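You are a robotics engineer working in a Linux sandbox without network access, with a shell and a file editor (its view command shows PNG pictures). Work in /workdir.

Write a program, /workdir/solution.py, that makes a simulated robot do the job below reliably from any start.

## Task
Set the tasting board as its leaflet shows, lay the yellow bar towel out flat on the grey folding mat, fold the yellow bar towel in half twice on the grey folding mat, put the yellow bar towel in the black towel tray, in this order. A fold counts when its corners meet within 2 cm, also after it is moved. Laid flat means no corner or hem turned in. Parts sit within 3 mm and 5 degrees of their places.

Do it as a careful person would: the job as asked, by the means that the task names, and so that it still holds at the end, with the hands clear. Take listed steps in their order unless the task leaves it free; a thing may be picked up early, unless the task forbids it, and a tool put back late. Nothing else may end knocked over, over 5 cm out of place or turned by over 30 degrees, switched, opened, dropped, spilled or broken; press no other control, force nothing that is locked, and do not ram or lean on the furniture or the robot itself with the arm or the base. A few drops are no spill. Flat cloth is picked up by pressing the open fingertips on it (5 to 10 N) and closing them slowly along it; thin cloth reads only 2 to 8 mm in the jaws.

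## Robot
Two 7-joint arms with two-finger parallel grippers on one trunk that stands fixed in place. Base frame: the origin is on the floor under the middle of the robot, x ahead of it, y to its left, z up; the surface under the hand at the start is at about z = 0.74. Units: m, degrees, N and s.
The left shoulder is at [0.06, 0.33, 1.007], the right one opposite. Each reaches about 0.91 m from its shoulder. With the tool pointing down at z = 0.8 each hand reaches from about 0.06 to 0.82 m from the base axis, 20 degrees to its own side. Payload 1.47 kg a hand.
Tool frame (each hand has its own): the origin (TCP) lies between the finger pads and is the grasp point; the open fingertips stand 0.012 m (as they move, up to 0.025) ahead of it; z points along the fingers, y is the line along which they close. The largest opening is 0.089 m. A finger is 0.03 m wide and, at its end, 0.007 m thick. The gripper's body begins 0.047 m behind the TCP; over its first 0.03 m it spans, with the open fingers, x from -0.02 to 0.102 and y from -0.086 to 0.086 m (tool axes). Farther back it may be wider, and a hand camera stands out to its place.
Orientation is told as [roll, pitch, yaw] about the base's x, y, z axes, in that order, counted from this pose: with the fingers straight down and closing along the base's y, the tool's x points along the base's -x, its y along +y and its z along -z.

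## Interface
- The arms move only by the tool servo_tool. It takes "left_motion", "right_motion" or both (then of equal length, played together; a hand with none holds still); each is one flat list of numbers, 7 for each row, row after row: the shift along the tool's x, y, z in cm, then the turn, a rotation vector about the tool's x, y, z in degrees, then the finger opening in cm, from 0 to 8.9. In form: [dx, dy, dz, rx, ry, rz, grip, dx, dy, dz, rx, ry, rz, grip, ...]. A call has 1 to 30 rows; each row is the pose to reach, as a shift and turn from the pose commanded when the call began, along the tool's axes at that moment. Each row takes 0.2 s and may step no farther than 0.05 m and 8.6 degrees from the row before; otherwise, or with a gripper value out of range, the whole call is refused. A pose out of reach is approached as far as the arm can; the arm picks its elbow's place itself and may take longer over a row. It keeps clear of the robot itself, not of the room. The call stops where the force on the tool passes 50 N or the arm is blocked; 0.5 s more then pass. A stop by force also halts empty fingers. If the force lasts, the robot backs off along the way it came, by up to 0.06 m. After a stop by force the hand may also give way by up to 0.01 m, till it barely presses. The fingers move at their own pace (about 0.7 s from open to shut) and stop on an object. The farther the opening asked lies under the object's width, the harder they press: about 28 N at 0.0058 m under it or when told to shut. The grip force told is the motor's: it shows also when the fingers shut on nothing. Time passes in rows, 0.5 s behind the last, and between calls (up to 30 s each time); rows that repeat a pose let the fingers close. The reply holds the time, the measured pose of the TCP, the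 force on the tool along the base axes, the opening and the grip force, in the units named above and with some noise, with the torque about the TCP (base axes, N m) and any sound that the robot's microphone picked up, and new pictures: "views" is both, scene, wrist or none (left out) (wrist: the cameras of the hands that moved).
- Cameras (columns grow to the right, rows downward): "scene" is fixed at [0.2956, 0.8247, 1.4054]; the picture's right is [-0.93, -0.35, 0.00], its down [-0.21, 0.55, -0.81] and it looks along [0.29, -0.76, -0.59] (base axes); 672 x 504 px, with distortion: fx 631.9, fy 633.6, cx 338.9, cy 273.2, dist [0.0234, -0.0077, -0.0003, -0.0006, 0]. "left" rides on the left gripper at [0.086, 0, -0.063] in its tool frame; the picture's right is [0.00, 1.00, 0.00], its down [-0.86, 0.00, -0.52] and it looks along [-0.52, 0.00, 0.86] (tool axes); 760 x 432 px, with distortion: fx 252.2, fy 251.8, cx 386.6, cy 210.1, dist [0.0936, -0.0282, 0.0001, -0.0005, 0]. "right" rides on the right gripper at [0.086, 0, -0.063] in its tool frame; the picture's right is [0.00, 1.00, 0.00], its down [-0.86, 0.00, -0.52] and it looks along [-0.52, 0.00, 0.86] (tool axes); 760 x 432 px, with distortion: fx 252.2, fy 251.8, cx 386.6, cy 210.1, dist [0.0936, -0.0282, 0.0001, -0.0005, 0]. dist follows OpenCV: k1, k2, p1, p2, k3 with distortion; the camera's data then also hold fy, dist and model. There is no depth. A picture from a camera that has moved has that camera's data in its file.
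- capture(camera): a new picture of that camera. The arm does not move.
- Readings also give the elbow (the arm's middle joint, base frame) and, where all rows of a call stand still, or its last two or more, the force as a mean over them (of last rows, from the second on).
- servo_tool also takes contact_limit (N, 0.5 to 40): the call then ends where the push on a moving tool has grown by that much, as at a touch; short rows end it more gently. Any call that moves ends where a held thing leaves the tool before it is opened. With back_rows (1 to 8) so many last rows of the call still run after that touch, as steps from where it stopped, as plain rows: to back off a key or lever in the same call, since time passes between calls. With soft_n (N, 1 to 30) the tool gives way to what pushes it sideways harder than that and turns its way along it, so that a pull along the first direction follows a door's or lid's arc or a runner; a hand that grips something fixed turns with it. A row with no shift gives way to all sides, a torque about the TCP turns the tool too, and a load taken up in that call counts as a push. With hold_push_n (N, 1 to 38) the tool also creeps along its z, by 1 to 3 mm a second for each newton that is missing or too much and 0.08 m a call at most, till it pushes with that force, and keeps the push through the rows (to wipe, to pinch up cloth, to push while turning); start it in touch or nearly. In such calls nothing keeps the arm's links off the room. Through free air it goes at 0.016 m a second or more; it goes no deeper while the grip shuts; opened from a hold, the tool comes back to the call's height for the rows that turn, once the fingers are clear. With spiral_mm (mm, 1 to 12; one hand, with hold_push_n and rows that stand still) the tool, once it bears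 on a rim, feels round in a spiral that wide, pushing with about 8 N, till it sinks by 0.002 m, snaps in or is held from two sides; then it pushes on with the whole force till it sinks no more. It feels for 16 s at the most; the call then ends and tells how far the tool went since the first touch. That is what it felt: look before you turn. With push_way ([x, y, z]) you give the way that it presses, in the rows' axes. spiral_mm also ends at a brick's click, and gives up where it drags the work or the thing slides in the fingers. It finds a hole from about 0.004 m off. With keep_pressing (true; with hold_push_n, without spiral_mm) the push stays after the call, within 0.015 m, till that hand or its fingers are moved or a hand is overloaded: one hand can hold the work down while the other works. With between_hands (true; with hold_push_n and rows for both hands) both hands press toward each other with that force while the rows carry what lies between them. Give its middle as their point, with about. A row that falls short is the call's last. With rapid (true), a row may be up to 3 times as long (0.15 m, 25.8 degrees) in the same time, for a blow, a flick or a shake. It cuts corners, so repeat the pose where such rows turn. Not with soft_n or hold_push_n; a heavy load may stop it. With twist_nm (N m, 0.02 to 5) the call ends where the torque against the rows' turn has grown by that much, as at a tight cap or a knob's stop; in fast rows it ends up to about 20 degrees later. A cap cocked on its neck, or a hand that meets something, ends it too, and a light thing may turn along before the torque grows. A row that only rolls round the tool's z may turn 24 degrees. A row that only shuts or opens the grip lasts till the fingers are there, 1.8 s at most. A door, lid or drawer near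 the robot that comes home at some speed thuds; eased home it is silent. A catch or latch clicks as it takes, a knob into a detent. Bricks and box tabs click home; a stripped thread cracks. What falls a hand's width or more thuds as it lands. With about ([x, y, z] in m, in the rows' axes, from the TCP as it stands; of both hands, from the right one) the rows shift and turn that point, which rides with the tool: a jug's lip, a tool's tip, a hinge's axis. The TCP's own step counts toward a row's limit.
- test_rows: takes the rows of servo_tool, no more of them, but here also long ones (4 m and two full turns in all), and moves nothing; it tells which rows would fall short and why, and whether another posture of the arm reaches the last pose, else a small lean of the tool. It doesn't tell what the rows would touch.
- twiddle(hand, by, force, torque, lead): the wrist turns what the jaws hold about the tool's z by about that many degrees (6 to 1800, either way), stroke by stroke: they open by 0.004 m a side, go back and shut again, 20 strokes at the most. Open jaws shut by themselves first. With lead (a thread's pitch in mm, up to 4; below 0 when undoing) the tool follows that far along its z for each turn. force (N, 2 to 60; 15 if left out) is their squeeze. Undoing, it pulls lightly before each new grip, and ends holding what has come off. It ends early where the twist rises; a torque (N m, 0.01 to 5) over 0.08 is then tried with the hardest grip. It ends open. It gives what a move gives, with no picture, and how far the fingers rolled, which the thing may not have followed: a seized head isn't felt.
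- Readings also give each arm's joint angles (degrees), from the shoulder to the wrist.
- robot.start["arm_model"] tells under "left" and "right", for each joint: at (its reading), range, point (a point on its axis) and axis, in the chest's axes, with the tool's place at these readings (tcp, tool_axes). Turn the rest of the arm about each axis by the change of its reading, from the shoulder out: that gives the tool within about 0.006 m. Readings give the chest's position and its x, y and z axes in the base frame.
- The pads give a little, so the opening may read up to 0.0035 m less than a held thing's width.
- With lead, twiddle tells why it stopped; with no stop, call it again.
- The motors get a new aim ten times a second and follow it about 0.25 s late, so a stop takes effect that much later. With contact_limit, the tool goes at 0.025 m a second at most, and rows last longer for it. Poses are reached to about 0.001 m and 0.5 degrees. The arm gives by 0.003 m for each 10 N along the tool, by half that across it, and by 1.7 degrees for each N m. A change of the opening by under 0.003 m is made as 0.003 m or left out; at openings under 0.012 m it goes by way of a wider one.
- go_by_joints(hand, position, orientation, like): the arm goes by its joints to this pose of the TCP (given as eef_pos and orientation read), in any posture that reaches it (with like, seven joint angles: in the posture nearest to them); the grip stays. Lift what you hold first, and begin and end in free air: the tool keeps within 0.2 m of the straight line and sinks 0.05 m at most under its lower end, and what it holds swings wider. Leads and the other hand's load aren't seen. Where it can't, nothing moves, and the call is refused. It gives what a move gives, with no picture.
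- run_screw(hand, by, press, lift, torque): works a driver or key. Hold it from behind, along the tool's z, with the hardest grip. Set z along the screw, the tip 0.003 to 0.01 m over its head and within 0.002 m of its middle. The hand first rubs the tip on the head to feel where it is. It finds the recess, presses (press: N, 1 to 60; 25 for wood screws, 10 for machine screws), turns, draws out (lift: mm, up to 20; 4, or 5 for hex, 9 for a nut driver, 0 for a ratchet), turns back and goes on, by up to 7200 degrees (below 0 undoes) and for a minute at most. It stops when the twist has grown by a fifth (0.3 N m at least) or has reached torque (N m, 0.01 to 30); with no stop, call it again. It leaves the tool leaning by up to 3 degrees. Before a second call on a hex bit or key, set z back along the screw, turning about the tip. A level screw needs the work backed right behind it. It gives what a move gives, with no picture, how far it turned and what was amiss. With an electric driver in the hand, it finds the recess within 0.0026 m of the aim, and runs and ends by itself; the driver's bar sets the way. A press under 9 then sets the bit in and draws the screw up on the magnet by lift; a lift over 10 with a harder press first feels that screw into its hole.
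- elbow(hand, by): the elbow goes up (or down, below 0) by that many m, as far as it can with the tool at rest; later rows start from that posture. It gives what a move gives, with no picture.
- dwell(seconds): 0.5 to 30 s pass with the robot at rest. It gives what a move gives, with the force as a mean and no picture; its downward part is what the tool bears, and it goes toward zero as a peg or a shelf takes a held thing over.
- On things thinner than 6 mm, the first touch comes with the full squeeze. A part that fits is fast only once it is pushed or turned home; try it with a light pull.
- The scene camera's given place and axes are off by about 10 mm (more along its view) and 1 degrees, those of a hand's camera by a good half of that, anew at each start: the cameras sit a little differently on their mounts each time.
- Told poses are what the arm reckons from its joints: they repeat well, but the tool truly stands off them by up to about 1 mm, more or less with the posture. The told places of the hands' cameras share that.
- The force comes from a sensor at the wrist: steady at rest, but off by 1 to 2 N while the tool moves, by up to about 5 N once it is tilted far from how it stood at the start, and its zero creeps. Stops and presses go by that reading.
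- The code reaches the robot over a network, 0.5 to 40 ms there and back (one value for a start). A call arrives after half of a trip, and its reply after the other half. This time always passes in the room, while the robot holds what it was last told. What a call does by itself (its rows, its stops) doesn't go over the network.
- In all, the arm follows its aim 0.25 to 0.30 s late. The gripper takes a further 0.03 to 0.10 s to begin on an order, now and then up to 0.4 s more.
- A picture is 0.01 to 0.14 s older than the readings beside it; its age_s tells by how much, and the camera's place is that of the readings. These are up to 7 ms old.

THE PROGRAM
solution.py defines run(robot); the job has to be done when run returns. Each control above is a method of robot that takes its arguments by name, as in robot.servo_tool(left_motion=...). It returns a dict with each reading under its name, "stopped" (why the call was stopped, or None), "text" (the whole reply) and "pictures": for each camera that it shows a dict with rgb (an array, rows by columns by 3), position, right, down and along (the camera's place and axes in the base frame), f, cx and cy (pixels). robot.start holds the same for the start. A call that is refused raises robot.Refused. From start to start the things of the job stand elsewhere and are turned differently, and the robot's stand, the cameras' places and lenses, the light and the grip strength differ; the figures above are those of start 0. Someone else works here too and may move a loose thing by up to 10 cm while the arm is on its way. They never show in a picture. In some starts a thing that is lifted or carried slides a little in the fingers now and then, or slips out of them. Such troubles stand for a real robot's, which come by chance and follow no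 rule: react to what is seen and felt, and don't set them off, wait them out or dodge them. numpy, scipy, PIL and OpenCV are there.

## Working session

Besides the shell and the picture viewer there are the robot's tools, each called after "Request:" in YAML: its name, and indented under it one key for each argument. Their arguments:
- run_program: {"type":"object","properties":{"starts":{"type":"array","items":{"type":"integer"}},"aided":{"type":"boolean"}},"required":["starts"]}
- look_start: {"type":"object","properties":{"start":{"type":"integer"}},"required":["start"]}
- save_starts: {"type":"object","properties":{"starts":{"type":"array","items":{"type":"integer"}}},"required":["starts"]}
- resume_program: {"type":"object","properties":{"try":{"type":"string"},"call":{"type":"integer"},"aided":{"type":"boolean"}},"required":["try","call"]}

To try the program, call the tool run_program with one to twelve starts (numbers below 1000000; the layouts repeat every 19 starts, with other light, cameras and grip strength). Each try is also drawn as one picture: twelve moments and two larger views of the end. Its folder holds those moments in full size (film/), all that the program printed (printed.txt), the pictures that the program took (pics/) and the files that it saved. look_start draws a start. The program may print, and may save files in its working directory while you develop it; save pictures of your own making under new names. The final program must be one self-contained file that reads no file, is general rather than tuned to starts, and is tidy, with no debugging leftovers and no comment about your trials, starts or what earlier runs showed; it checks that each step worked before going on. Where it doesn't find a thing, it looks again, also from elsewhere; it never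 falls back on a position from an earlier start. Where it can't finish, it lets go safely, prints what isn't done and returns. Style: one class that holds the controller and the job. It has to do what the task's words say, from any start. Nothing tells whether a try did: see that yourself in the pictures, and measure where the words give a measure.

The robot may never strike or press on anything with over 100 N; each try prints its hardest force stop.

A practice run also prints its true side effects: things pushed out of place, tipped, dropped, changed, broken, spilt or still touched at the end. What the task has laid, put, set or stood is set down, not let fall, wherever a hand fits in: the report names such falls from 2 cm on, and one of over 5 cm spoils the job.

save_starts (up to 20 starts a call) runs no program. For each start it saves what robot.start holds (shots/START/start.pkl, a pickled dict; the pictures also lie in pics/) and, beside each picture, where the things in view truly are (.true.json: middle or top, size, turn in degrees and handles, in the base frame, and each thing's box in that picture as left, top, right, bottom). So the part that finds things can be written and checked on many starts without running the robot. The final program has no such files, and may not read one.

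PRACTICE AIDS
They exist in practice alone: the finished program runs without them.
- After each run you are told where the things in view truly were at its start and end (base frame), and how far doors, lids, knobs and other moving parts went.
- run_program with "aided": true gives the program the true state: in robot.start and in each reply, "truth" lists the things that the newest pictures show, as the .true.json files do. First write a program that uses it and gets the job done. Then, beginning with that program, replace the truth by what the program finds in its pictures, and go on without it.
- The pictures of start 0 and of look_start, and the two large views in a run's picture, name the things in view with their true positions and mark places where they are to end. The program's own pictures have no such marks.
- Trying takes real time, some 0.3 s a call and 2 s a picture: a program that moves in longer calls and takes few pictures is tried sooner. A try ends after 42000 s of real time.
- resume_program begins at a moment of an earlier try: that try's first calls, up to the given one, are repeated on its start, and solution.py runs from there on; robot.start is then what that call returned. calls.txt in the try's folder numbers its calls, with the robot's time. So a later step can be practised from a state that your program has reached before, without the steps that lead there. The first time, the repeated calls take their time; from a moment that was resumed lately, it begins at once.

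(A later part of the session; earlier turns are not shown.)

```bash
cd /workdir; wc -l src/*.py; cat src/00_head.py src/10_things.py src/20_arms.py
```

```text
  108 src/00_head.py
  114 src/10_things.py
  126 src/20_arms.py
  250 src/30_see.py
  345 src/40_board.py
  166 src/50_cloth.py
  414 src/60_towel.py
   12 src/90_run.py
 1535 total
"""Set the tasting board, then lay out, fold and stow the bar towel."""
import itertools

import cv2
import numpy as np
from numpy.linalg import norm
from scipy import ndimage
from scipy.spatial.transform import Rotation

LEFT, RIGHT = 'left', 'right'
HANDS = (LEFT, RIGHT)
SIDE = {LEFT: 1, RIGHT: -1}
SHOULDER = {hand: np.array([0.06, 0.33 * SIDE[hand]]) for hand in HANDS}
TABLE = 0.74
OPEN = 0.089
REACH = 0.705   # How far from its shoulder a hand works on the table.
PLAY = 0.017    # How much wider than a part the fingers open to pass it.


Mishap = RuntimeError


def vec(*values):
    return np.array(values, float)


def unit(heading):
    return vec(np.cos(np.radians(heading)), np.sin(np.radians(heading)))


def heading(v):
    return float(np.degrees(np.arctan2(v[1], v[0])))


def wrap(angle, period=360):
    return (angle + period / 2) % period - period / 2


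def diagonal(corner):
    """The heading from a corner of the towel into the cloth."""
    return corner['long'] + wrap(corner['short'] - corner['long']) / 2


def ramp(x, zero, one):
    return np.clip((x - zero) / (one - zero), 0, 1)


def frame(xy, yaw=0.0, z=TABLE):
    """4 x 4 pose of an upright thing."""
    pose = np.eye(4)
    pose[:3, :3] = Rotation.from_euler('z', yaw, degrees=True).as_matrix()
    pose[:3, 3] = xy[0], xy[1], z
    return pose


def carry(pose, points):
    return np.asarray(points) @ pose[:3, :3].T + pose[:3, 3]


def circle(radius, z, x=0.0, y=0.0):
    turn = np.linspace(0, 2 * np.pi, 33)
    return np.stack([x + radius * np.cos(turn), y + radius * np.sin(turn), np.full(33, z)], 1)


def rectangle(half_x, half_y, z, x=0.0, y=0.0):
    return np.array([(x + i * half_x, y + j * half_y, z)
                     for i, j in ((1, 1), (-1, 1), (-1, -1), (1, -1), (1, 1))])


def block(half_x, half_y, foot, top, x=0.0, y=0.0):
    return np.vstack([rectangle(half_x, half_y, z, x, y)[:4] for z in (foot, top)])


def lathe(*profile, every=1):
    return np.vstack([circle(radius, z)[:-1:every] for radius, z in profile])


def aim(xy, z, yaw, lean=(0, 0)):
    """A hand's pose: place, turn about the vertical, and the way (degrees) that the fingers lean."""
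    return vec(xy[0], xy[1], z, yaw, *lean)


def matrix(pose):
    turn = Rotation.from_rotvec([pose[5], -pose[4], 0], degrees=True) * Rotation.from_euler('z', pose[3], degrees=True)
    tool = np.eye(4)
    tool[:3, :3], tool[:3, 3] = turn.as_matrix() * (-1, 1, -1), pose[:3]
    return tool


def unmatrix(tool, near):
    """The hand's pose for a 4 x 4 tool pose, with the yaw nearest to the given one."""
    lean = unit(heading(tool[:2, 2])) * np.degrees(np.arccos(np.clip(-tool[2, 2], -1, 1)))
    upright = Rotation.from_rotvec([-lean[1], lean[0], 0], degrees=True).apply(-tool[:3, 0])
    return aim(tool[:2, 3], tool[2, 3], near + wrap(heading(upright) - near), lean)


REST = {hand: aim((0.3, 0.45 * SIDE[hand]), 1.05, 200 * SIDE[hand]) for hand in HANDS}


def easy_yaw(hand, xy):
    """The middle of the wrist's range over this place; it turns 170 degrees to either side."""
    return heading(vec(*xy[:2]) - SHOULDER[hand]) + 180 * SIDE[hand]


def tip_length(width):
    return float(np.interp(width, *FINGERTIP))


def spots(colour, weight, points):
    """A clue to a thing: this colour is seen at these points of it (or not, with a weight below 0)."""
    return colour, weight, np.array(list(points), float)


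def grid(xs, ys, *zs):
    return itertools.product(xs, ys, zs)


def border(half_x, half_y, z):
    """Points along the sides of a rectangle."""
    shares = np.linspace(-0.9, 0.9, 15)
    return [*grid((-half_x, half_x), shares * half_y, z), *grid(shares * half_x, (-half_y, half_y), z)]


# How far the fingertips stand ahead of the tool's origin, by opening.
FINGERTIP = (0, 0.02, 0.03, 0.04, 0.05, 0.07, OPEN), (0.0245, 0.0255, 0.0254, 0.0246, 0.0233, 0.019, 0.0125)
# Hue, its spread, and the least saturation.
HUES = {'orange': (14, 8, 0.38), 'green': (140, 26, 0.25), 'purple': (277, 24, 0.25), 'wood': (38, 16, 0.2)}
PARTS_AREA = (0.12, 0.84), (-0.30, 0.64)

MAT = {
    'solids': [], 'lines': [rectangle(0.17, 0.245, 0)], 'step': 0.01, 'turns': range(-45, 46, 3),
    'area': ((0.1, 0.8), (-0.65, 0.35)), 'cell': 0.005,
    'clues': [spots('blue', -1, border(0.162, 0.237, 0)), spots('blue', 1, border(0.178, 0.253, 0))]}
TRAY = {
    'solids': [], 'lines': [rectangle(0.1, 0.135, 0.025)], 'step': 0.01, 'turns': range(-90, 90, 4),
    'area': ((0.3, 1.0), (-0.1, 0.7)), 'cell': 0.005,
    'clues': [spots('dark', 0.5, border(0.088, 0.123, 0.012)), spots('blue', -1, border(0.092, 0.127, 0.02)),
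              spots('blue', 0.7, border(0.112, 0.147, 0.012))]}

# The board's x runs toward the shaker's end and its y toward the signs' slots.
COLUMNS = {'orange': -0.0885, 'green': -0.0225, 'purple': 0.0435}
CUP_ROW, SIGN_ROW, SHAKER_SEAT = -0.0188, 0.0362, (0.1055, 0.0273)
BOARD = {
    'solids': [], 'step': 0.005, 'turns': range(0, 180, 5), 'area': PARTS_AREA, 'cell': 0.0025,
    'lines': [line for x in COLUMNS.values() for line in (
        circle(0.022, 0.019, x, CUP_ROW), circle(0.0256, 0.019, x, CUP_ROW),
        rectangle(0.0187, 0.0089, 0.019, x, SIGN_ROW))]
    + [circle(0.0143, 0.024, *SHAKER_SEAT), circle(0.0183, 0.024, *SHAKER_SEAT),
       rectangle(0.105, 0.016, 0.019, -0.0225, 0.0365),
       np.c_[[-0.1275, -0.1275, 0.1275, 0.1275], [0.02, -0.0525, -0.0525, 0.0525], [0.011] * 4]],
    'clues': [spots('wood', 1, grid(np.arange(-0.12, 0.121, 0.01), np.arange(-0.045, 0.046, 0.01), 0.015)),
              spots('wood', -0.7, grid(np.arange(-0.12, 0.121, 0.01), (-0.065, 0.065), 0.015)),
              spots('wood', -0.3, grid((-0.14, 0.14), np.arange(-0.045, 0.046, 0.01), 0.015))]}
# A part's origin is the middle of its foot. hold: how high on it the fingertips come.
# floor: the height of its seat over the table; rim: the seat's depth.
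# clues find it standing, body in any pose. waists: heights at which it is taken
# when it lies, with its width there; depth: how far the fingertips then pass its axis.
SIGN = {
    'solids': [block(0.0178, 0.0079, 0, 0.016), block(0.0118, 0.0038, 0.016, 0.054),
               block(0.0248, 0.0039, 0.054, 0.08)],
    'lines': [rectangle(0.0248, 0.0039, 0.08), rectangle(0.0178, 0.0079, 0.016)],
    'step': 0.0025, 'turns': range(0, 180, 10), 'area': PARTS_AREA, 'cell': 0.0025,
    'height': 0.08, 'width': 0.008, 'hold': 0.057, 'floor': 0.009, 'rim': 0.01,
    'waists': [(0.067, 0.0496), (0.035, 0.0236), (0.008, 0.0356)], 'depth': 0.007,
    'clues': [spots('own', 0.35, grid(np.arange(-0.02, 0.021, 0.005), [0], 0.076)),
              spots('own', 0.35, grid(np.arange(-0.02, 0.021, 0.005), [0], 0.058)),
              spots('own', 0.3, grid((-0.008, 0, 0.008), [0], 0.034)),
              spots('own', -0.3, grid((-0.023, 0.023), [0], 0.034)),
              spots('own', -0.3, grid((-0.01, 0, 0.01), (-0.014, 0.014), 0.058))],
    'body': [spots('own', 0.4, grid((-0.021, -0.007, 0.007, 0.021), [0], 0.058, 0.076)),
             spots('own', 0.25, grid((-0.008, 0.008), [0], 0.022, 0.034, 0.046)),
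             spots('own', 0.35, block(0.014, 0.004, 0.004, 0.012)),
             spots('own', -0.3, grid((-0.02, 0.02), [0], 0.025, 0.035, 0.045)),
             spots('own', -0.15, grid((-0.012, 0.012), [0], -0.007, 0.086)),
             spots('own', -0.15, grid((-0.03, 0.03), [0], 0.008, 0.067)),
             spots('own', -0.2, grid((-0.008, 0.008), (-0.014, 0.014), 0.03, 0.07))]}
CUP = {
    'solids': [lathe((0.0197, 0), (0.0222, 0.012), (0.024, 0.03), (0.026, 0.052))],
    'lines': [circle(0.0231, 0.052)], 'step': 0.003, 'turns': [0], 'area': PARTS_AREA, 'cell': 0.0025,
    'height': 0.052, 'width': 0.052, 'hold': 0.037, 'floor': 0.012, 'rim': 0.007,
    'waists': [(0.032, 0.05), (0.015, 0.047)], 'depth': 0.016,
    'clues': [spots('own', 0.7, circle(0.0245, 0.052)), spots('own', 0.3, circle(0.021, 0.025)),
              spots('white', 0.3, circle(0.016, 0.052)), spots('own', -0.6, circle(0.012, 0.052))],
    'body': [spots('own', 0.9, lathe((0.017, 0.003), (0.021, 0.018), (0.022, 0.034), (0.0245, 0.049), every=4)),
             spots('own', -0.6, lathe((0.012, -0.006), (0.026, 0), (0.03, 0.025), (0.031, 0.054), every=4)),
             spots('white', 0.15, lathe((0.013, 0.05), every=4)), spots('own', -0.15, lathe((0.013, 0.056), every=4))]}
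SHAKER = {
    'solids': [lathe((0.0127, 0), (0.0132, 0.054), (0.0102, 0.058))],
    'lines': [circle(0.0102, 0.058)], 'step': 0.003, 'turns': [0], 'area': PARTS_AREA, 'cell': 0.0025,
    'height': 0.058, 'width': 0.026, 'hold': 0.034, 'floor': 0.012, 'rim': 0.012,
    'waists': [(0.034, 0.026), (0.015, 0.026)], 'depth': 0.012,
    'clues': [spots('white', 0.3, circle(0.005, 0.058)), spots('white', 0.3, circle(0.005, 0.02)),
              spots('edge', 0.6, circle(0.0105, 0.058)), spots('edge', -0.4, circle(0.003, 0.058)),
              spots('white', -0.2, circle(0.022, 0.058))],
    'body': [spots('pale', 1, lathe((0.009, 0.004), (0.009, 0.022), (0.009, 0.04), every=4)),
             spots('pale', -0.8, lathe((0.009, -0.006), (0.02, 0.004), (0.02, 0.022), (0.02, 0.04), every=4)),
             spots('pale', -0.2, lathe((0.011, 0.051), every=4)),
             spots('edge', 0.3, lathe((0.011, 0.051), (0.009, 0.058), every=4))]}
# The leaflet's order of work: name -> shape, colour and place on the board.
PARTS = {**{f'{colour} sign': (SIGN, colour, (x, SIGN_ROW)) for colour, x in COLUMNS.items()},
         **{f'{colour} cup': (CUP, colour, (x, CUP_ROW)) for colour, x in COLUMNS.items()},
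         'shaker': (SHAKER, 'white', SHAKER_SEAT)}



# The towel's stripes run along its long side.
LENGTH, BREADTH, PITCH = 0.41, 0.27, 0.0394
TOWEL_AREA, CELL = ((0.1, 1.0), (-0.7, 0.6)), 0.002
# What lies around a corner of the towel: a map, its mean that counts as wrong and as right, and the lines
# whose greatest mean counts: from, to, and how far across the stripes, all from the end of the outermost stripe.
CORNER = [('stripe', 0.4, 0.9, 0.004, 0.03, [0]),
          ('stripe', 0.2, 0.7, 0.03, 0.06, [-0.003, 0.003]),
          ('stripe', 0.3, 0.8, 0.007, 0.045, [PITCH - 0.002, PITCH + 0.002]),
          ('stripe', -0.8, 0.6, 0.01, 0.03, 2 * PITCH + vec(-0.005, 0, 0.005)),
          ('stripe', 0.5, 0.1, 0, 0.05, PITCH / 2 + vec(-0.004, 0.004)),
          ('stripe', 0.6, 0.15, 0.002, 0.04, [-0.011]),
          ('stripe', 0.6, 0.1, -0.009, -0.003, [0]),
          ('stripe', 0.6, 0.2, -0.02, -0.008, [PITCH]),
          ('stripe', 0.8, 0.45, 0.005, 0.05, np.arange(-0.052, -0.025, 0.004)),
          ('cloth', 0.4, 0.8, 0.004, 0.05, [-0.009]),
          ('cloth', -0.5, 0.8, 0.055, 0.085, [0]),
          ('cloth', 0.6, 0.9, 0.01, 0.07, [0.06])]
class Job:
    """The arms' controller, the eyes and the steps of the job. A step that fails raises RuntimeError."""

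    def __init__(self, robot):
        self.robot = robot
        self.reading = robot.start
        self.grip = {hand: self.width(hand) for hand in HANDS}
        self.told = {hand: unmatrix(self.tool(hand), self.wrist_yaw(hand)) for hand in HANDS}
        self.mount = {hand: np.zeros(6) for hand in HANDS}
        self.dice = np.random.default_rng(0)
        self.board = self.mat = self.tray = None
        self.parts = {}
        self.held = None
        self.laid_corners = []

    # ------------------------------------------------------------------ arms

    def tool(self, hand):
        tool = np.eye(4)
        turn = Rotation.from_euler('xyz', self.reading[hand + '_orientation'], degrees=True)
        tool[:3, :3], tool[:3, 3] = turn.as_matrix() * (-1, 1, -1), self.reading[hand + '_eef_pos']
        return tool

    def wrist_yaw(self, hand):
        """Roughly the hand's yaw, counted through whole turns as the last joint stands."""
        return easy_yaw(hand, self.reading[hand + '_eef_pos']) + SIDE[hand] * self.reading[hand + '_joint angles'][6]

    def pose(self, hand):
        return unmatrix(self.tool(hand), self.told[hand][3])

    def shifted(self, hand, xy=(0, 0), up=0.0):
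        return self.told[hand] + (*xy, up, 0, 0, 0)

    def width(self, hand):
        return self.reading[hand + '_width']

    @staticmethod
    def rows(origin, steps):
        """The controller's rows for (pose, opening) steps."""
        rows = []
        for pose, width in steps:
            step = np.linalg.inv(matrix(origin)) @ matrix(pose)
            turn = Rotation.from_matrix(step[:3, :3]).as_rotvec(degrees=True)
            rows += [*step[:3, 3] * 100, *turn, np.clip(width * 100, 0, 8.9)]
        return [float(number) for number in rows]

    def play(self, steps, **options):
        """Run each hand's steps, all hands together. Returns whether they ran to their end."""
        for first in range(0, min(map(len, steps.values())), 30):
            batch = {hand: steps[hand][first:first + 30] for hand in steps}
            motions = {hand + '_motion': self.rows(self.told[hand], batch[hand]) for hand in steps}
            self.reading = self.robot.servo_tool(**motions, **options)
            ended = self.reading['stopped'] or 'out of reach' in self.reading['text']
            for hand in steps:
                goal, self.grip[hand] = batch[hand][-1]
                self.told[hand][3] = min((pose for pose, _ in batch[hand][::-1]),
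                                         key=lambda pose: norm(matrix(pose) - self.tool(hand)))[3]
                error = self.pose(hand) - goal
                self.told[hand] = goal + error * (1 if ended or options or norm(error[:3]) > 0.003 else 0.3)
            if ended:
                return False
        return True

    def steps(self, ways, pace=0.04, rest=0, ease=True):
        """Even steps from where the hands are through their waypoints, which they pass together."""
        knots = {hand: np.array([self.told[hand], *way]) for hand, way in ways.items()}
        legs = np.diff(list(knots.values()), axis=1)
        cost = np.maximum(norm(legs[..., :3], axis=2) / pace, norm(legs[..., 3:], axis=2) / 7.5).max(0) + 1e-6
        marks = np.r_[0, np.cumsum(cost)]
        speed = np.ones(int(np.ceil(marks[-1])))
        if ease and len(speed) > 1:
            speed = np.r_[0.25, 0.6, speed[2:], 0.75, 0.45, 0.15]
        times = np.r_[np.cumsum(speed) / speed.sum(), np.ones(rest)] * marks[-1]
        return {hand: [(pose, self.grip[hand]) for pose in np.stack([np.interp(times, marks, k) for k in way.T], 1)]
                for hand, way in knots.items()}

    def move(self, ways, pace=0.04, rest=0, grip=None):
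        if grip is not None:
            self.grip.update(dict.fromkeys(ways, grip))
        return self.play(self.steps(ways, pace, rest))

    def go(self, hand, *way, **options):
        return self.move({hand: way or [self.told[hand]]}, **options)

    def feel(self, hand, pose, force, pace=0.004):
        """Go toward a pose until something is touched. Returns whether it was."""
        self.play(self.steps({hand: [pose]}, pace, ease=False), contact_limit=force)
        return bool(self.reading['stopped'])

    def reaches(self, hand, *way):
        """Whether the hand can follow this way from where it is."""
        steps = self.steps({hand: way}, ease=False)[hand]
        steps = steps[::-1][::len(steps) // 30 + 1][::-1]
        reply = self.robot.test_rows(**{hand + '_motion': self.rows(self.told[hand], steps)})
        return 'would fall short' not in reply['text']

    def travel(self, goals, clear=0.93, grip=None):
        """Rise to a height that is clear of everything, cross over, and come down on the goals."""
        def high(pose):
            return pose if pose[2] >= clear else aim(pose, clear, pose[3])

        if self.move({hand: [high(self.told[hand]), high(goal), goal] for hand, goal in goals.items()}, rest=1, grip=grip):
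            return True
        if self.reading['stopped']:
            return False
        for hand, goal in goals.items():
            if norm(self.pose(hand) - goal) > 8 or norm(self.pose(hand)[:3] - goal[:3]) > 0.02:
                self.untangle(hand, goal[3])
                self.go(hand, high(goal), goal, rest=1)
        return all(norm(self.pose(hand)[:3] - goal[:3]) < 0.005 for hand, goal in goals.items())

    def untangle(self, hand, yaw):
        """Draw a hand that has fallen short toward its shoulder, and give its arm an easy posture."""
        way = heading(self.told[hand][:2] - SHOULDER[hand])
        xy = SHOULDER[hand] + 0.42 * unit(way)
        near = 0.8 * self.told[hand][:2] + 0.2 * xy
        self.go(hand, aim(near, max(self.told[hand][2], 0.9), self.told[hand][3]), aim(xy, 1.02, self.told[hand][3]))
        yaw = easy_yaw(hand, xy) + np.clip(yaw - easy_yaw(hand, xy), -150, 150)
        if self.pose(hand)[2] > 0.95:
            like = -way * SIDE[hand], -17, 0, 120, 0, 75, (yaw - easy_yaw(hand, xy)) * SIDE[hand]
            try:
                self.reading = self.robot.go_by_joints(hand=hand, position=[*map(float, xy), 1.02],
                                                       orientation=[0, 0, float(wrap(yaw))], like=list(map(float, like)))
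            except self.robot.Refused:
                return
            self.told[hand] = unmatrix(self.tool(hand), self.wrist_yaw(hand))
```

```bash
cd /workdir; cat src/30_see.py
```

```text
    # ------------------------------------------------------------------ pictures

    def look(self, camera):
        return self.view(self.robot.capture(camera=camera)['pictures'][camera], camera)

    def view(self, picture, camera):
        """A picture with its camera's data, colour maps and the hand that took it."""
        view = dict(picture, camera=camera, tool=self.tool(camera), width=self.width(camera))
        view['axes'] = np.array([picture['right'], picture['down'], picture['along']])
        view['image'] = cv2.GaussianBlur(picture['rgb'].astype(np.float32), (0, 0), 0.7)
        hue, sat, value = cv2.split(cv2.cvtColor(view['image'] / 255, cv2.COLOR_RGB2HSV))
        hue -= 8 * ramp(value, 0.92, 1) * (hue < 36)    # Glare turns orange toward yellow.
        for name, (middle, spread, least) in HUES.items():
            view[name] = ramp(abs(wrap(hue - middle)), 1.5 * spread, spread) * ramp(sat, least / 2, least)
        view['white'] = ramp(sat, 0.24, 0.12) * ramp(value, 0.2, 0.35)
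        weakest = view['image'].min(2)
        view['pale'] = view['white'] * ramp(weakest / np.percentile(weakest, 99.8), 0.4, 0.9)
        red, _, blue = cv2.split(view['image'])
        cool = (blue - red) / (blue + red + 30)
        view['blue'] = ramp(cool - np.percentile(cool, 90), -0.11, -0.05)
        view['dark'] = ramp(value / np.percentile(value, 70), 0.9, 0.4)
        slopes = [cv2.Sobel(view['image'], -1, *way) for way in ((1, 0), (0, 1))]
        view['edge'] = ramp(norm(np.dstack(slopes), axis=2) / 8, 3, 15)
        view['free'] = ~self.shadow(view, [(self.fingers(view['width']), view['tool'])])
        return view

    @staticmethod
    def fingers(width):
        tip = tip_length(width)
        return {'solids': [np.array([(x, side * (width / 2 + y), tip - back)
                                     for back, thick in ((0, 0.007), (0.04, 0.02), (0.075, 0.04))
                                     for x in (-0.015, 0.015) for y in (0, thick)]) for side in (1, -1)]}

    def project(self, view, points, mount=None):
        """Pixels of points of the base frame; mount is the camera's offset from its told place."""
        mount = self.mount[view['camera']] if mount is None else mount
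        seen = (np.asarray(points) - view['position']) @ view['axes'].T - mount[3:]
        seen = seen @ cv2.Rodrigues(mount[:3])[0]
        depth = np.maximum(seen[..., 2], 1e-3)
        x, y = seen[..., 0] / depth, seen[..., 1] / depth
        k1, k2, p1, p2, _ = view['dist']
        r2 = np.minimum(x * x + y * y, 3.2)
        gain = 1 + k1 * r2 + k2 * r2 * r2
        return np.stack([view['f'] * (x * gain + 2 * p1 * x * y + p2 * (r2 + 2 * x * x)) + view['cx'],
                         view['fy'] * (y * gain + p1 * (r2 + 2 * y * y) + 2 * p2 * x * y) + view['cy']], -1)

    @staticmethod
    def sample(image, pixels):
        pixels = np.atleast_2d(pixels).astype(np.float32)
        flat = pixels.ndim == 2
        values = cv2.remap(image.astype(np.float32, copy=False), pixels[None] if flat else pixels,
                           None, cv2.INTER_LINEAR)
        return values[0] if flat else values

    def shadow(self, view, things, margin=3):
        """Mask of the pixels that the given (shape, pose) pairs cover."""
        mask = np.zeros(view['rgb'].shape[:2], np.uint8)
        for shape, pose in things:
            for solid in shape['solids']:
                pixels = np.clip(self.project(view, carry(pose, solid)), -5000, 5000)
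                cv2.fillConvexPoly(mask, cv2.convexHull(pixels.round().astype(np.int32)), 1)
        return cv2.dilate(mask, np.ones((2 * margin + 1,) * 2, np.uint8)) > 0

    def outline(self, view, shape, pose):
        """Short pieces (start, end; own frame) of the edges that a shape shows in a view."""
        def pieces(line):
            counts = np.ceil(norm(np.diff(line, axis=0), axis=1) / shape['step'] + 1e-9).astype(int)
            marks = np.r_[0, np.cumsum(counts)]
            cuts = np.stack([np.interp(np.arange(marks[-1] + 1), marks, column) for column in line.T], 1)
            return np.stack([cuts[:-1], cuts[1:]], 1)

        def outside(edges, covers):
            for j in covers:
                corners = pixels[j][hulls[j]]
                sides = np.roll(corners, -1, 0) - corners
                offsets = self.project(view, carry(pose, edges.mean(1)))[:, None] - corners
                beyond = offsets[..., 0] * sides[:, 1] - offsets[..., 1] * sides[:, 0]
                edges = edges[(beyond > 0.3 * norm(sides, axis=1)).any(1)]
            return edges

        solids = shape['solids']
        pixels = [self.project(view, carry(pose, solid)).astype(np.float32) for solid in solids]
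        hulls = [cv2.convexHull(corners, returnPoints=False).ravel() for corners in pixels]
        every = range(len(solids))
        return np.concatenate(
            [outside(pieces(line), [j for j in every if solids[j][0, 2] >= line[0, 2]]) for line in shape['lines']]
            + [outside(pieces(solids[i][np.r_[hulls[i], hulls[i][0]]]), [j for j in every if j != i]) for i in every])

    def match(self, view, edges, free, reach, slide):
        """For each piece of edge the nearest edge in the picture: its pixel, normal and weight."""
        start, end = self.project(view, edges).transpose(1, 0, 2)
        middle, along = (start + end) / 2, end - start
        normal = along[:, ::-1] * (1, -1) / (norm(along, axis=1, keepdims=True) + 1e-9)
        shown = (self.sample(free, middle) > 0.99) & (norm(along, axis=1) > 0.5)
        shown &= ((middle > 4) & (middle < vec(*free.shape[::-1]) - 5)).all(1)
        if slide and shown.any():
            shifts = np.array(list(itertools.product(range(-slide, slide + 1), repeat=2)))
            spots = middle[shown] + shifts[:, None]
            step = self.sample(view['image'], spots + normal[shown]) - self.sample(view['image'], spots - normal[shown])
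            middle = middle + shifts[np.minimum(norm(step, axis=-1), 40).mean(1).argmax()]
        offsets = np.arange(-reach - 1, reach + 1.01, 0.5)
        profile = self.sample(view['image'], middle[:, None] + normal[:, None] * offsets[:, None])
        slope = norm(profile[:, 2:] - profile[:, :-2], axis=-1)
        before, here, after, offsets = slope[:, :-2], slope[:, 1:-1], slope[:, 2:], offsets[2:-2]
        peak = (here >= before) & (here >= after)
        best = np.arange(len(here)), (np.minimum(here, 30) * peak * np.exp(-(offsets / reach) ** 2)).argmax(1)
        bend = np.minimum(before[best] - 2 * here[best] + after[best], -1e-3)
        offset = offsets[best[1]] + 0.25 * (before[best] - after[best]) / bend * peak[best]
        weight = ramp(here[best], 3, 12) * peak[best]
        return (middle + normal * offset[:, None])[shown], normal[shown], weight[shown], shown

    def fit(self, views, shape, pose, slack, reaches=(4, 3, 2, 2, 1.5), slide=0, hiders=(), calibrate=False):
        """Move a shape till its edges lie on those in the views.

        slack tells how far it may go along and about its own axes (m, degrees). With calibrate, the
        camera's mount is fitted too. Returns the pose and the share of its edges that were found,
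        counted in the direction that has fewest.
        """
        def moved(x):
            step = np.eye(4)
            step[:3, :3], step[:3, 3] = cv2.Rodrigues(np.radians(x[3:6]))[0], x[:3]
            return pose @ step

        def misfit(x):
            return np.concatenate([((self.project(view, carry(moved(x), points), x[6:]) - found) * normal).sum(1)
                                   for view, points, found, normal, _ in matches])

        camera = views[0]['camera']
        frees = [view['free'] & ~self.shadow(view, hiders) for view in views]
        scale = np.r_[slack, np.full(6, 0.01 * calibrate)]
        loose = np.flatnonzero(scale)
        x = np.r_[np.zeros(6), self.mount[camera]]
        for stage, reach in enumerate(reaches):
            matches = []
            for view, free in zip(views, frees):
                edges = self.outline(view, shape, moved(x))
                *found, shown = self.match(view, carry(moved(x), edges), free, reach, slide * (stage == 0))
                matches.append((view, edges[shown].mean(1), *found))
            weight = np.concatenate([m[-1] for m in matches])
            if weight.sum() < 8:
                return pose, 0.0
            for turn in range(3):
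                error = misfit(x)
                trust = weight if slide and stage == turn == 0 else weight / (1 + (3 * error / reach) ** 2)
                slopes = np.stack([(misfit(x + 1e-3 * scale * (np.arange(12) == i)) - error) * 1e3 for i in loose], 1)
                x[loose] -= scale[loose] * np.linalg.solve(
                    slopes.T * trust @ slopes + np.eye(len(loose)),
                    slopes.T * trust @ error + x[loose] / scale[loose])
            self.mount[camera] = x[6:].copy()
        normals = np.concatenate([m[3] for m in matches])
        found = normals.T * (weight * ramp(abs(misfit(x)), 1.2, 0.6)) @ normals
        return moved(x), float(np.linalg.eigvals(np.linalg.solve(normals.T @ normals + np.eye(2), found)).real.min())

    def level(self, view, image, area, height, cell):
        """An image of a view as it falls on a level plane; rows go along x, columns along y."""
        xs, ys = (np.arange(low, high, cell) for low, high in area)
        grid = np.stack(np.broadcast_arrays(xs[:, None], ys[None], TABLE + height), -1)
        return self.sample(image, self.project(view, grid))

    def candidates(self, views, shape, colour, count):
        """The likeliest poses of a thing on the table, by the clues that all views share."""
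        area, cell = shape['area'], shape['cell']
        layers = []
        for clue, _, points in shape['clues']:
            seen, shown = (sum(self.level(view, image(view), area, points[0, 2], cell) for view in views)
                           for image in (lambda v: v[colour if clue == 'own' else clue] * v['free'],
                                         lambda v: v['free']))
            layers.append(seen / np.maximum(shown, min(3, len(views))))
        scores = []
        for turn in shape['turns']:
            score = 0
            for layer, (_, weight, points) in zip(layers, shape['clues']):
                cells = np.round(carry(frame((0, 0), turn), points)[:, :2] / cell).astype(int)
                half = abs(cells).max()
                kernel = np.zeros((2 * half + 1,) * 2, np.float32)
                np.add.at(kernel, tuple((cells + half).T), weight / len(points))
                score = score + cv2.filter2D(layer, -1, kernel)
            scores.append(score)
        best = np.max(scores, 0)
        peaks = np.argwhere((best == ndimage.maximum_filter(best, 11)) & (best > 0.1))
        peaks = sorted(map(tuple, peaks), key=lambda peak: -best[peak])[:count]
        return [(frame(np.array(area)[:, 0] + cell * vec(*peak),
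                       shape['turns'][np.argmax([score[peak] for score in scores])]), best[peak])
                for peak in peaks]


    def search(self, views, name, area):
        """Find a part in whatever pose it rests: a swarm of poses drifts toward those that suit its clues.

        Returns the pose and the share of its edges that were found.
        """
        def amount(clue, points):
            seen = sum(self.sample(layer, self.project(view, points)) for view, layer in zip(views, layers[clue]))
            return seen[..., 0] / np.maximum(seen[..., 1], 2)

        def swarm(places):
            turns = Rotation.from_quat(self.dice.normal(size=(len(places), 4)))
            for spread in np.geomspace(1, 0.06, 14):
                axes = turns.as_matrix()
                feet = places - axes[:, :, 2] * shape['height'] / 2
                lowest = (np.vstack(shape['solids']) @ axes[:, 2].T + feet[:, 2]).min(0) - TABLE
                score = sum(weight * amount(clue, feet[:, None] + points @ axes.transpose(0, 2, 1)).mean(1)
                            for clue, weight, points in shape['body'])
                score -= 30 * np.maximum(abs(lowest - 0.01) - 0.011, 0) + 0.3 * (axes[:, 2, 2] < -0.8)
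                order = np.argsort(-score)
                kept = np.repeat(order[:150], 8)
                noise = self.dice.normal(0, spread, (len(kept), 6))
                noise[::8] = 0
                places, turns = places[kept] + 0.008 * noise[:, :3], turns[kept] * Rotation.from_rotvec(0.4 * noise[:, 3:])
            pose = np.eye(4)
            pose[:3, :3], pose[:3, 3] = axes[order[0]], feet[order[0]]
            return pose, score[order[0]]

        shape, colour, _ = PARTS[name]
        frees = [view['free'] & ~self.shadow(view, self.others(name), 0) for view in views]
        layers = {clue: [np.dstack([view[colour if clue == 'own' else clue] * free, free]) for view, free in zip(views, frees)]
                  for clue, _, _ in shape['body']}
        main = shape['body'][0][0]
        places = self.dice.uniform(*np.array([*area, (TABLE + 0.004, TABLE + 0.05)]).T, (300, 300, 3))
        around = np.mean([amount(main, places + (*0.04 * unit(way), 0)) for way in range(0, 360, 90)], 0)
        places = places.reshape(-1, 3)[np.argsort((around - amount(main, places)).ravel())[:400]]
        found = []
        for _ in range(8):
            near = places[norm(places - places[0], axis=1) < 0.04]
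            pose, score = swarm(near[self.dice.integers(len(near), size=3000)])
            pose, share = self.fit(views, {**shape, 'lines': []}, pose, (0.003, 0.003, 0.003, 5, 5, 5 * (shape is SIGN)),
                                   hiders=self.others(name))
            found.append((score * share, pose, share))
            places = places[np.argsort(norm(places - places[0], axis=1) < 0.015, kind='stable')]
        return max(found, key=lambda entry: entry[0])[1:]

    def find_flat(self, views, shape, least):
        """The pose of the mat or the tray, or None if less than that share of its edges shows."""
        for pose, _ in self.candidates(views, shape, None, 3):
            pose, share = self.fit(views, shape, pose, (0.01, 0.01, 0, 0, 0, 3), hiders=self.others())
            if share > least:
                return pose
        return None

    def calibrate(self, views, shape, pose, slack):
        """Fit a camera's mount along with a shape, from several beginnings. Returns the pose and its share."""
        camera, fits = views[0]['camera'], []
        for first in (12, 5):
            self.mount[camera], moved = np.zeros(6), pose
            for slide in (first, 6, 3):
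                moved, share = self.fit(views, shape, moved, slack, slide=slide, hiders=self.others(), calibrate=True)
                fits.append((moved, share, self.mount[camera]))
        pose, share, self.mount[camera] = max(fits, key=lambda fit: fit[1])
        self.note('calibrate', share, self.mount[camera] * 1000)
        return pose, share
```

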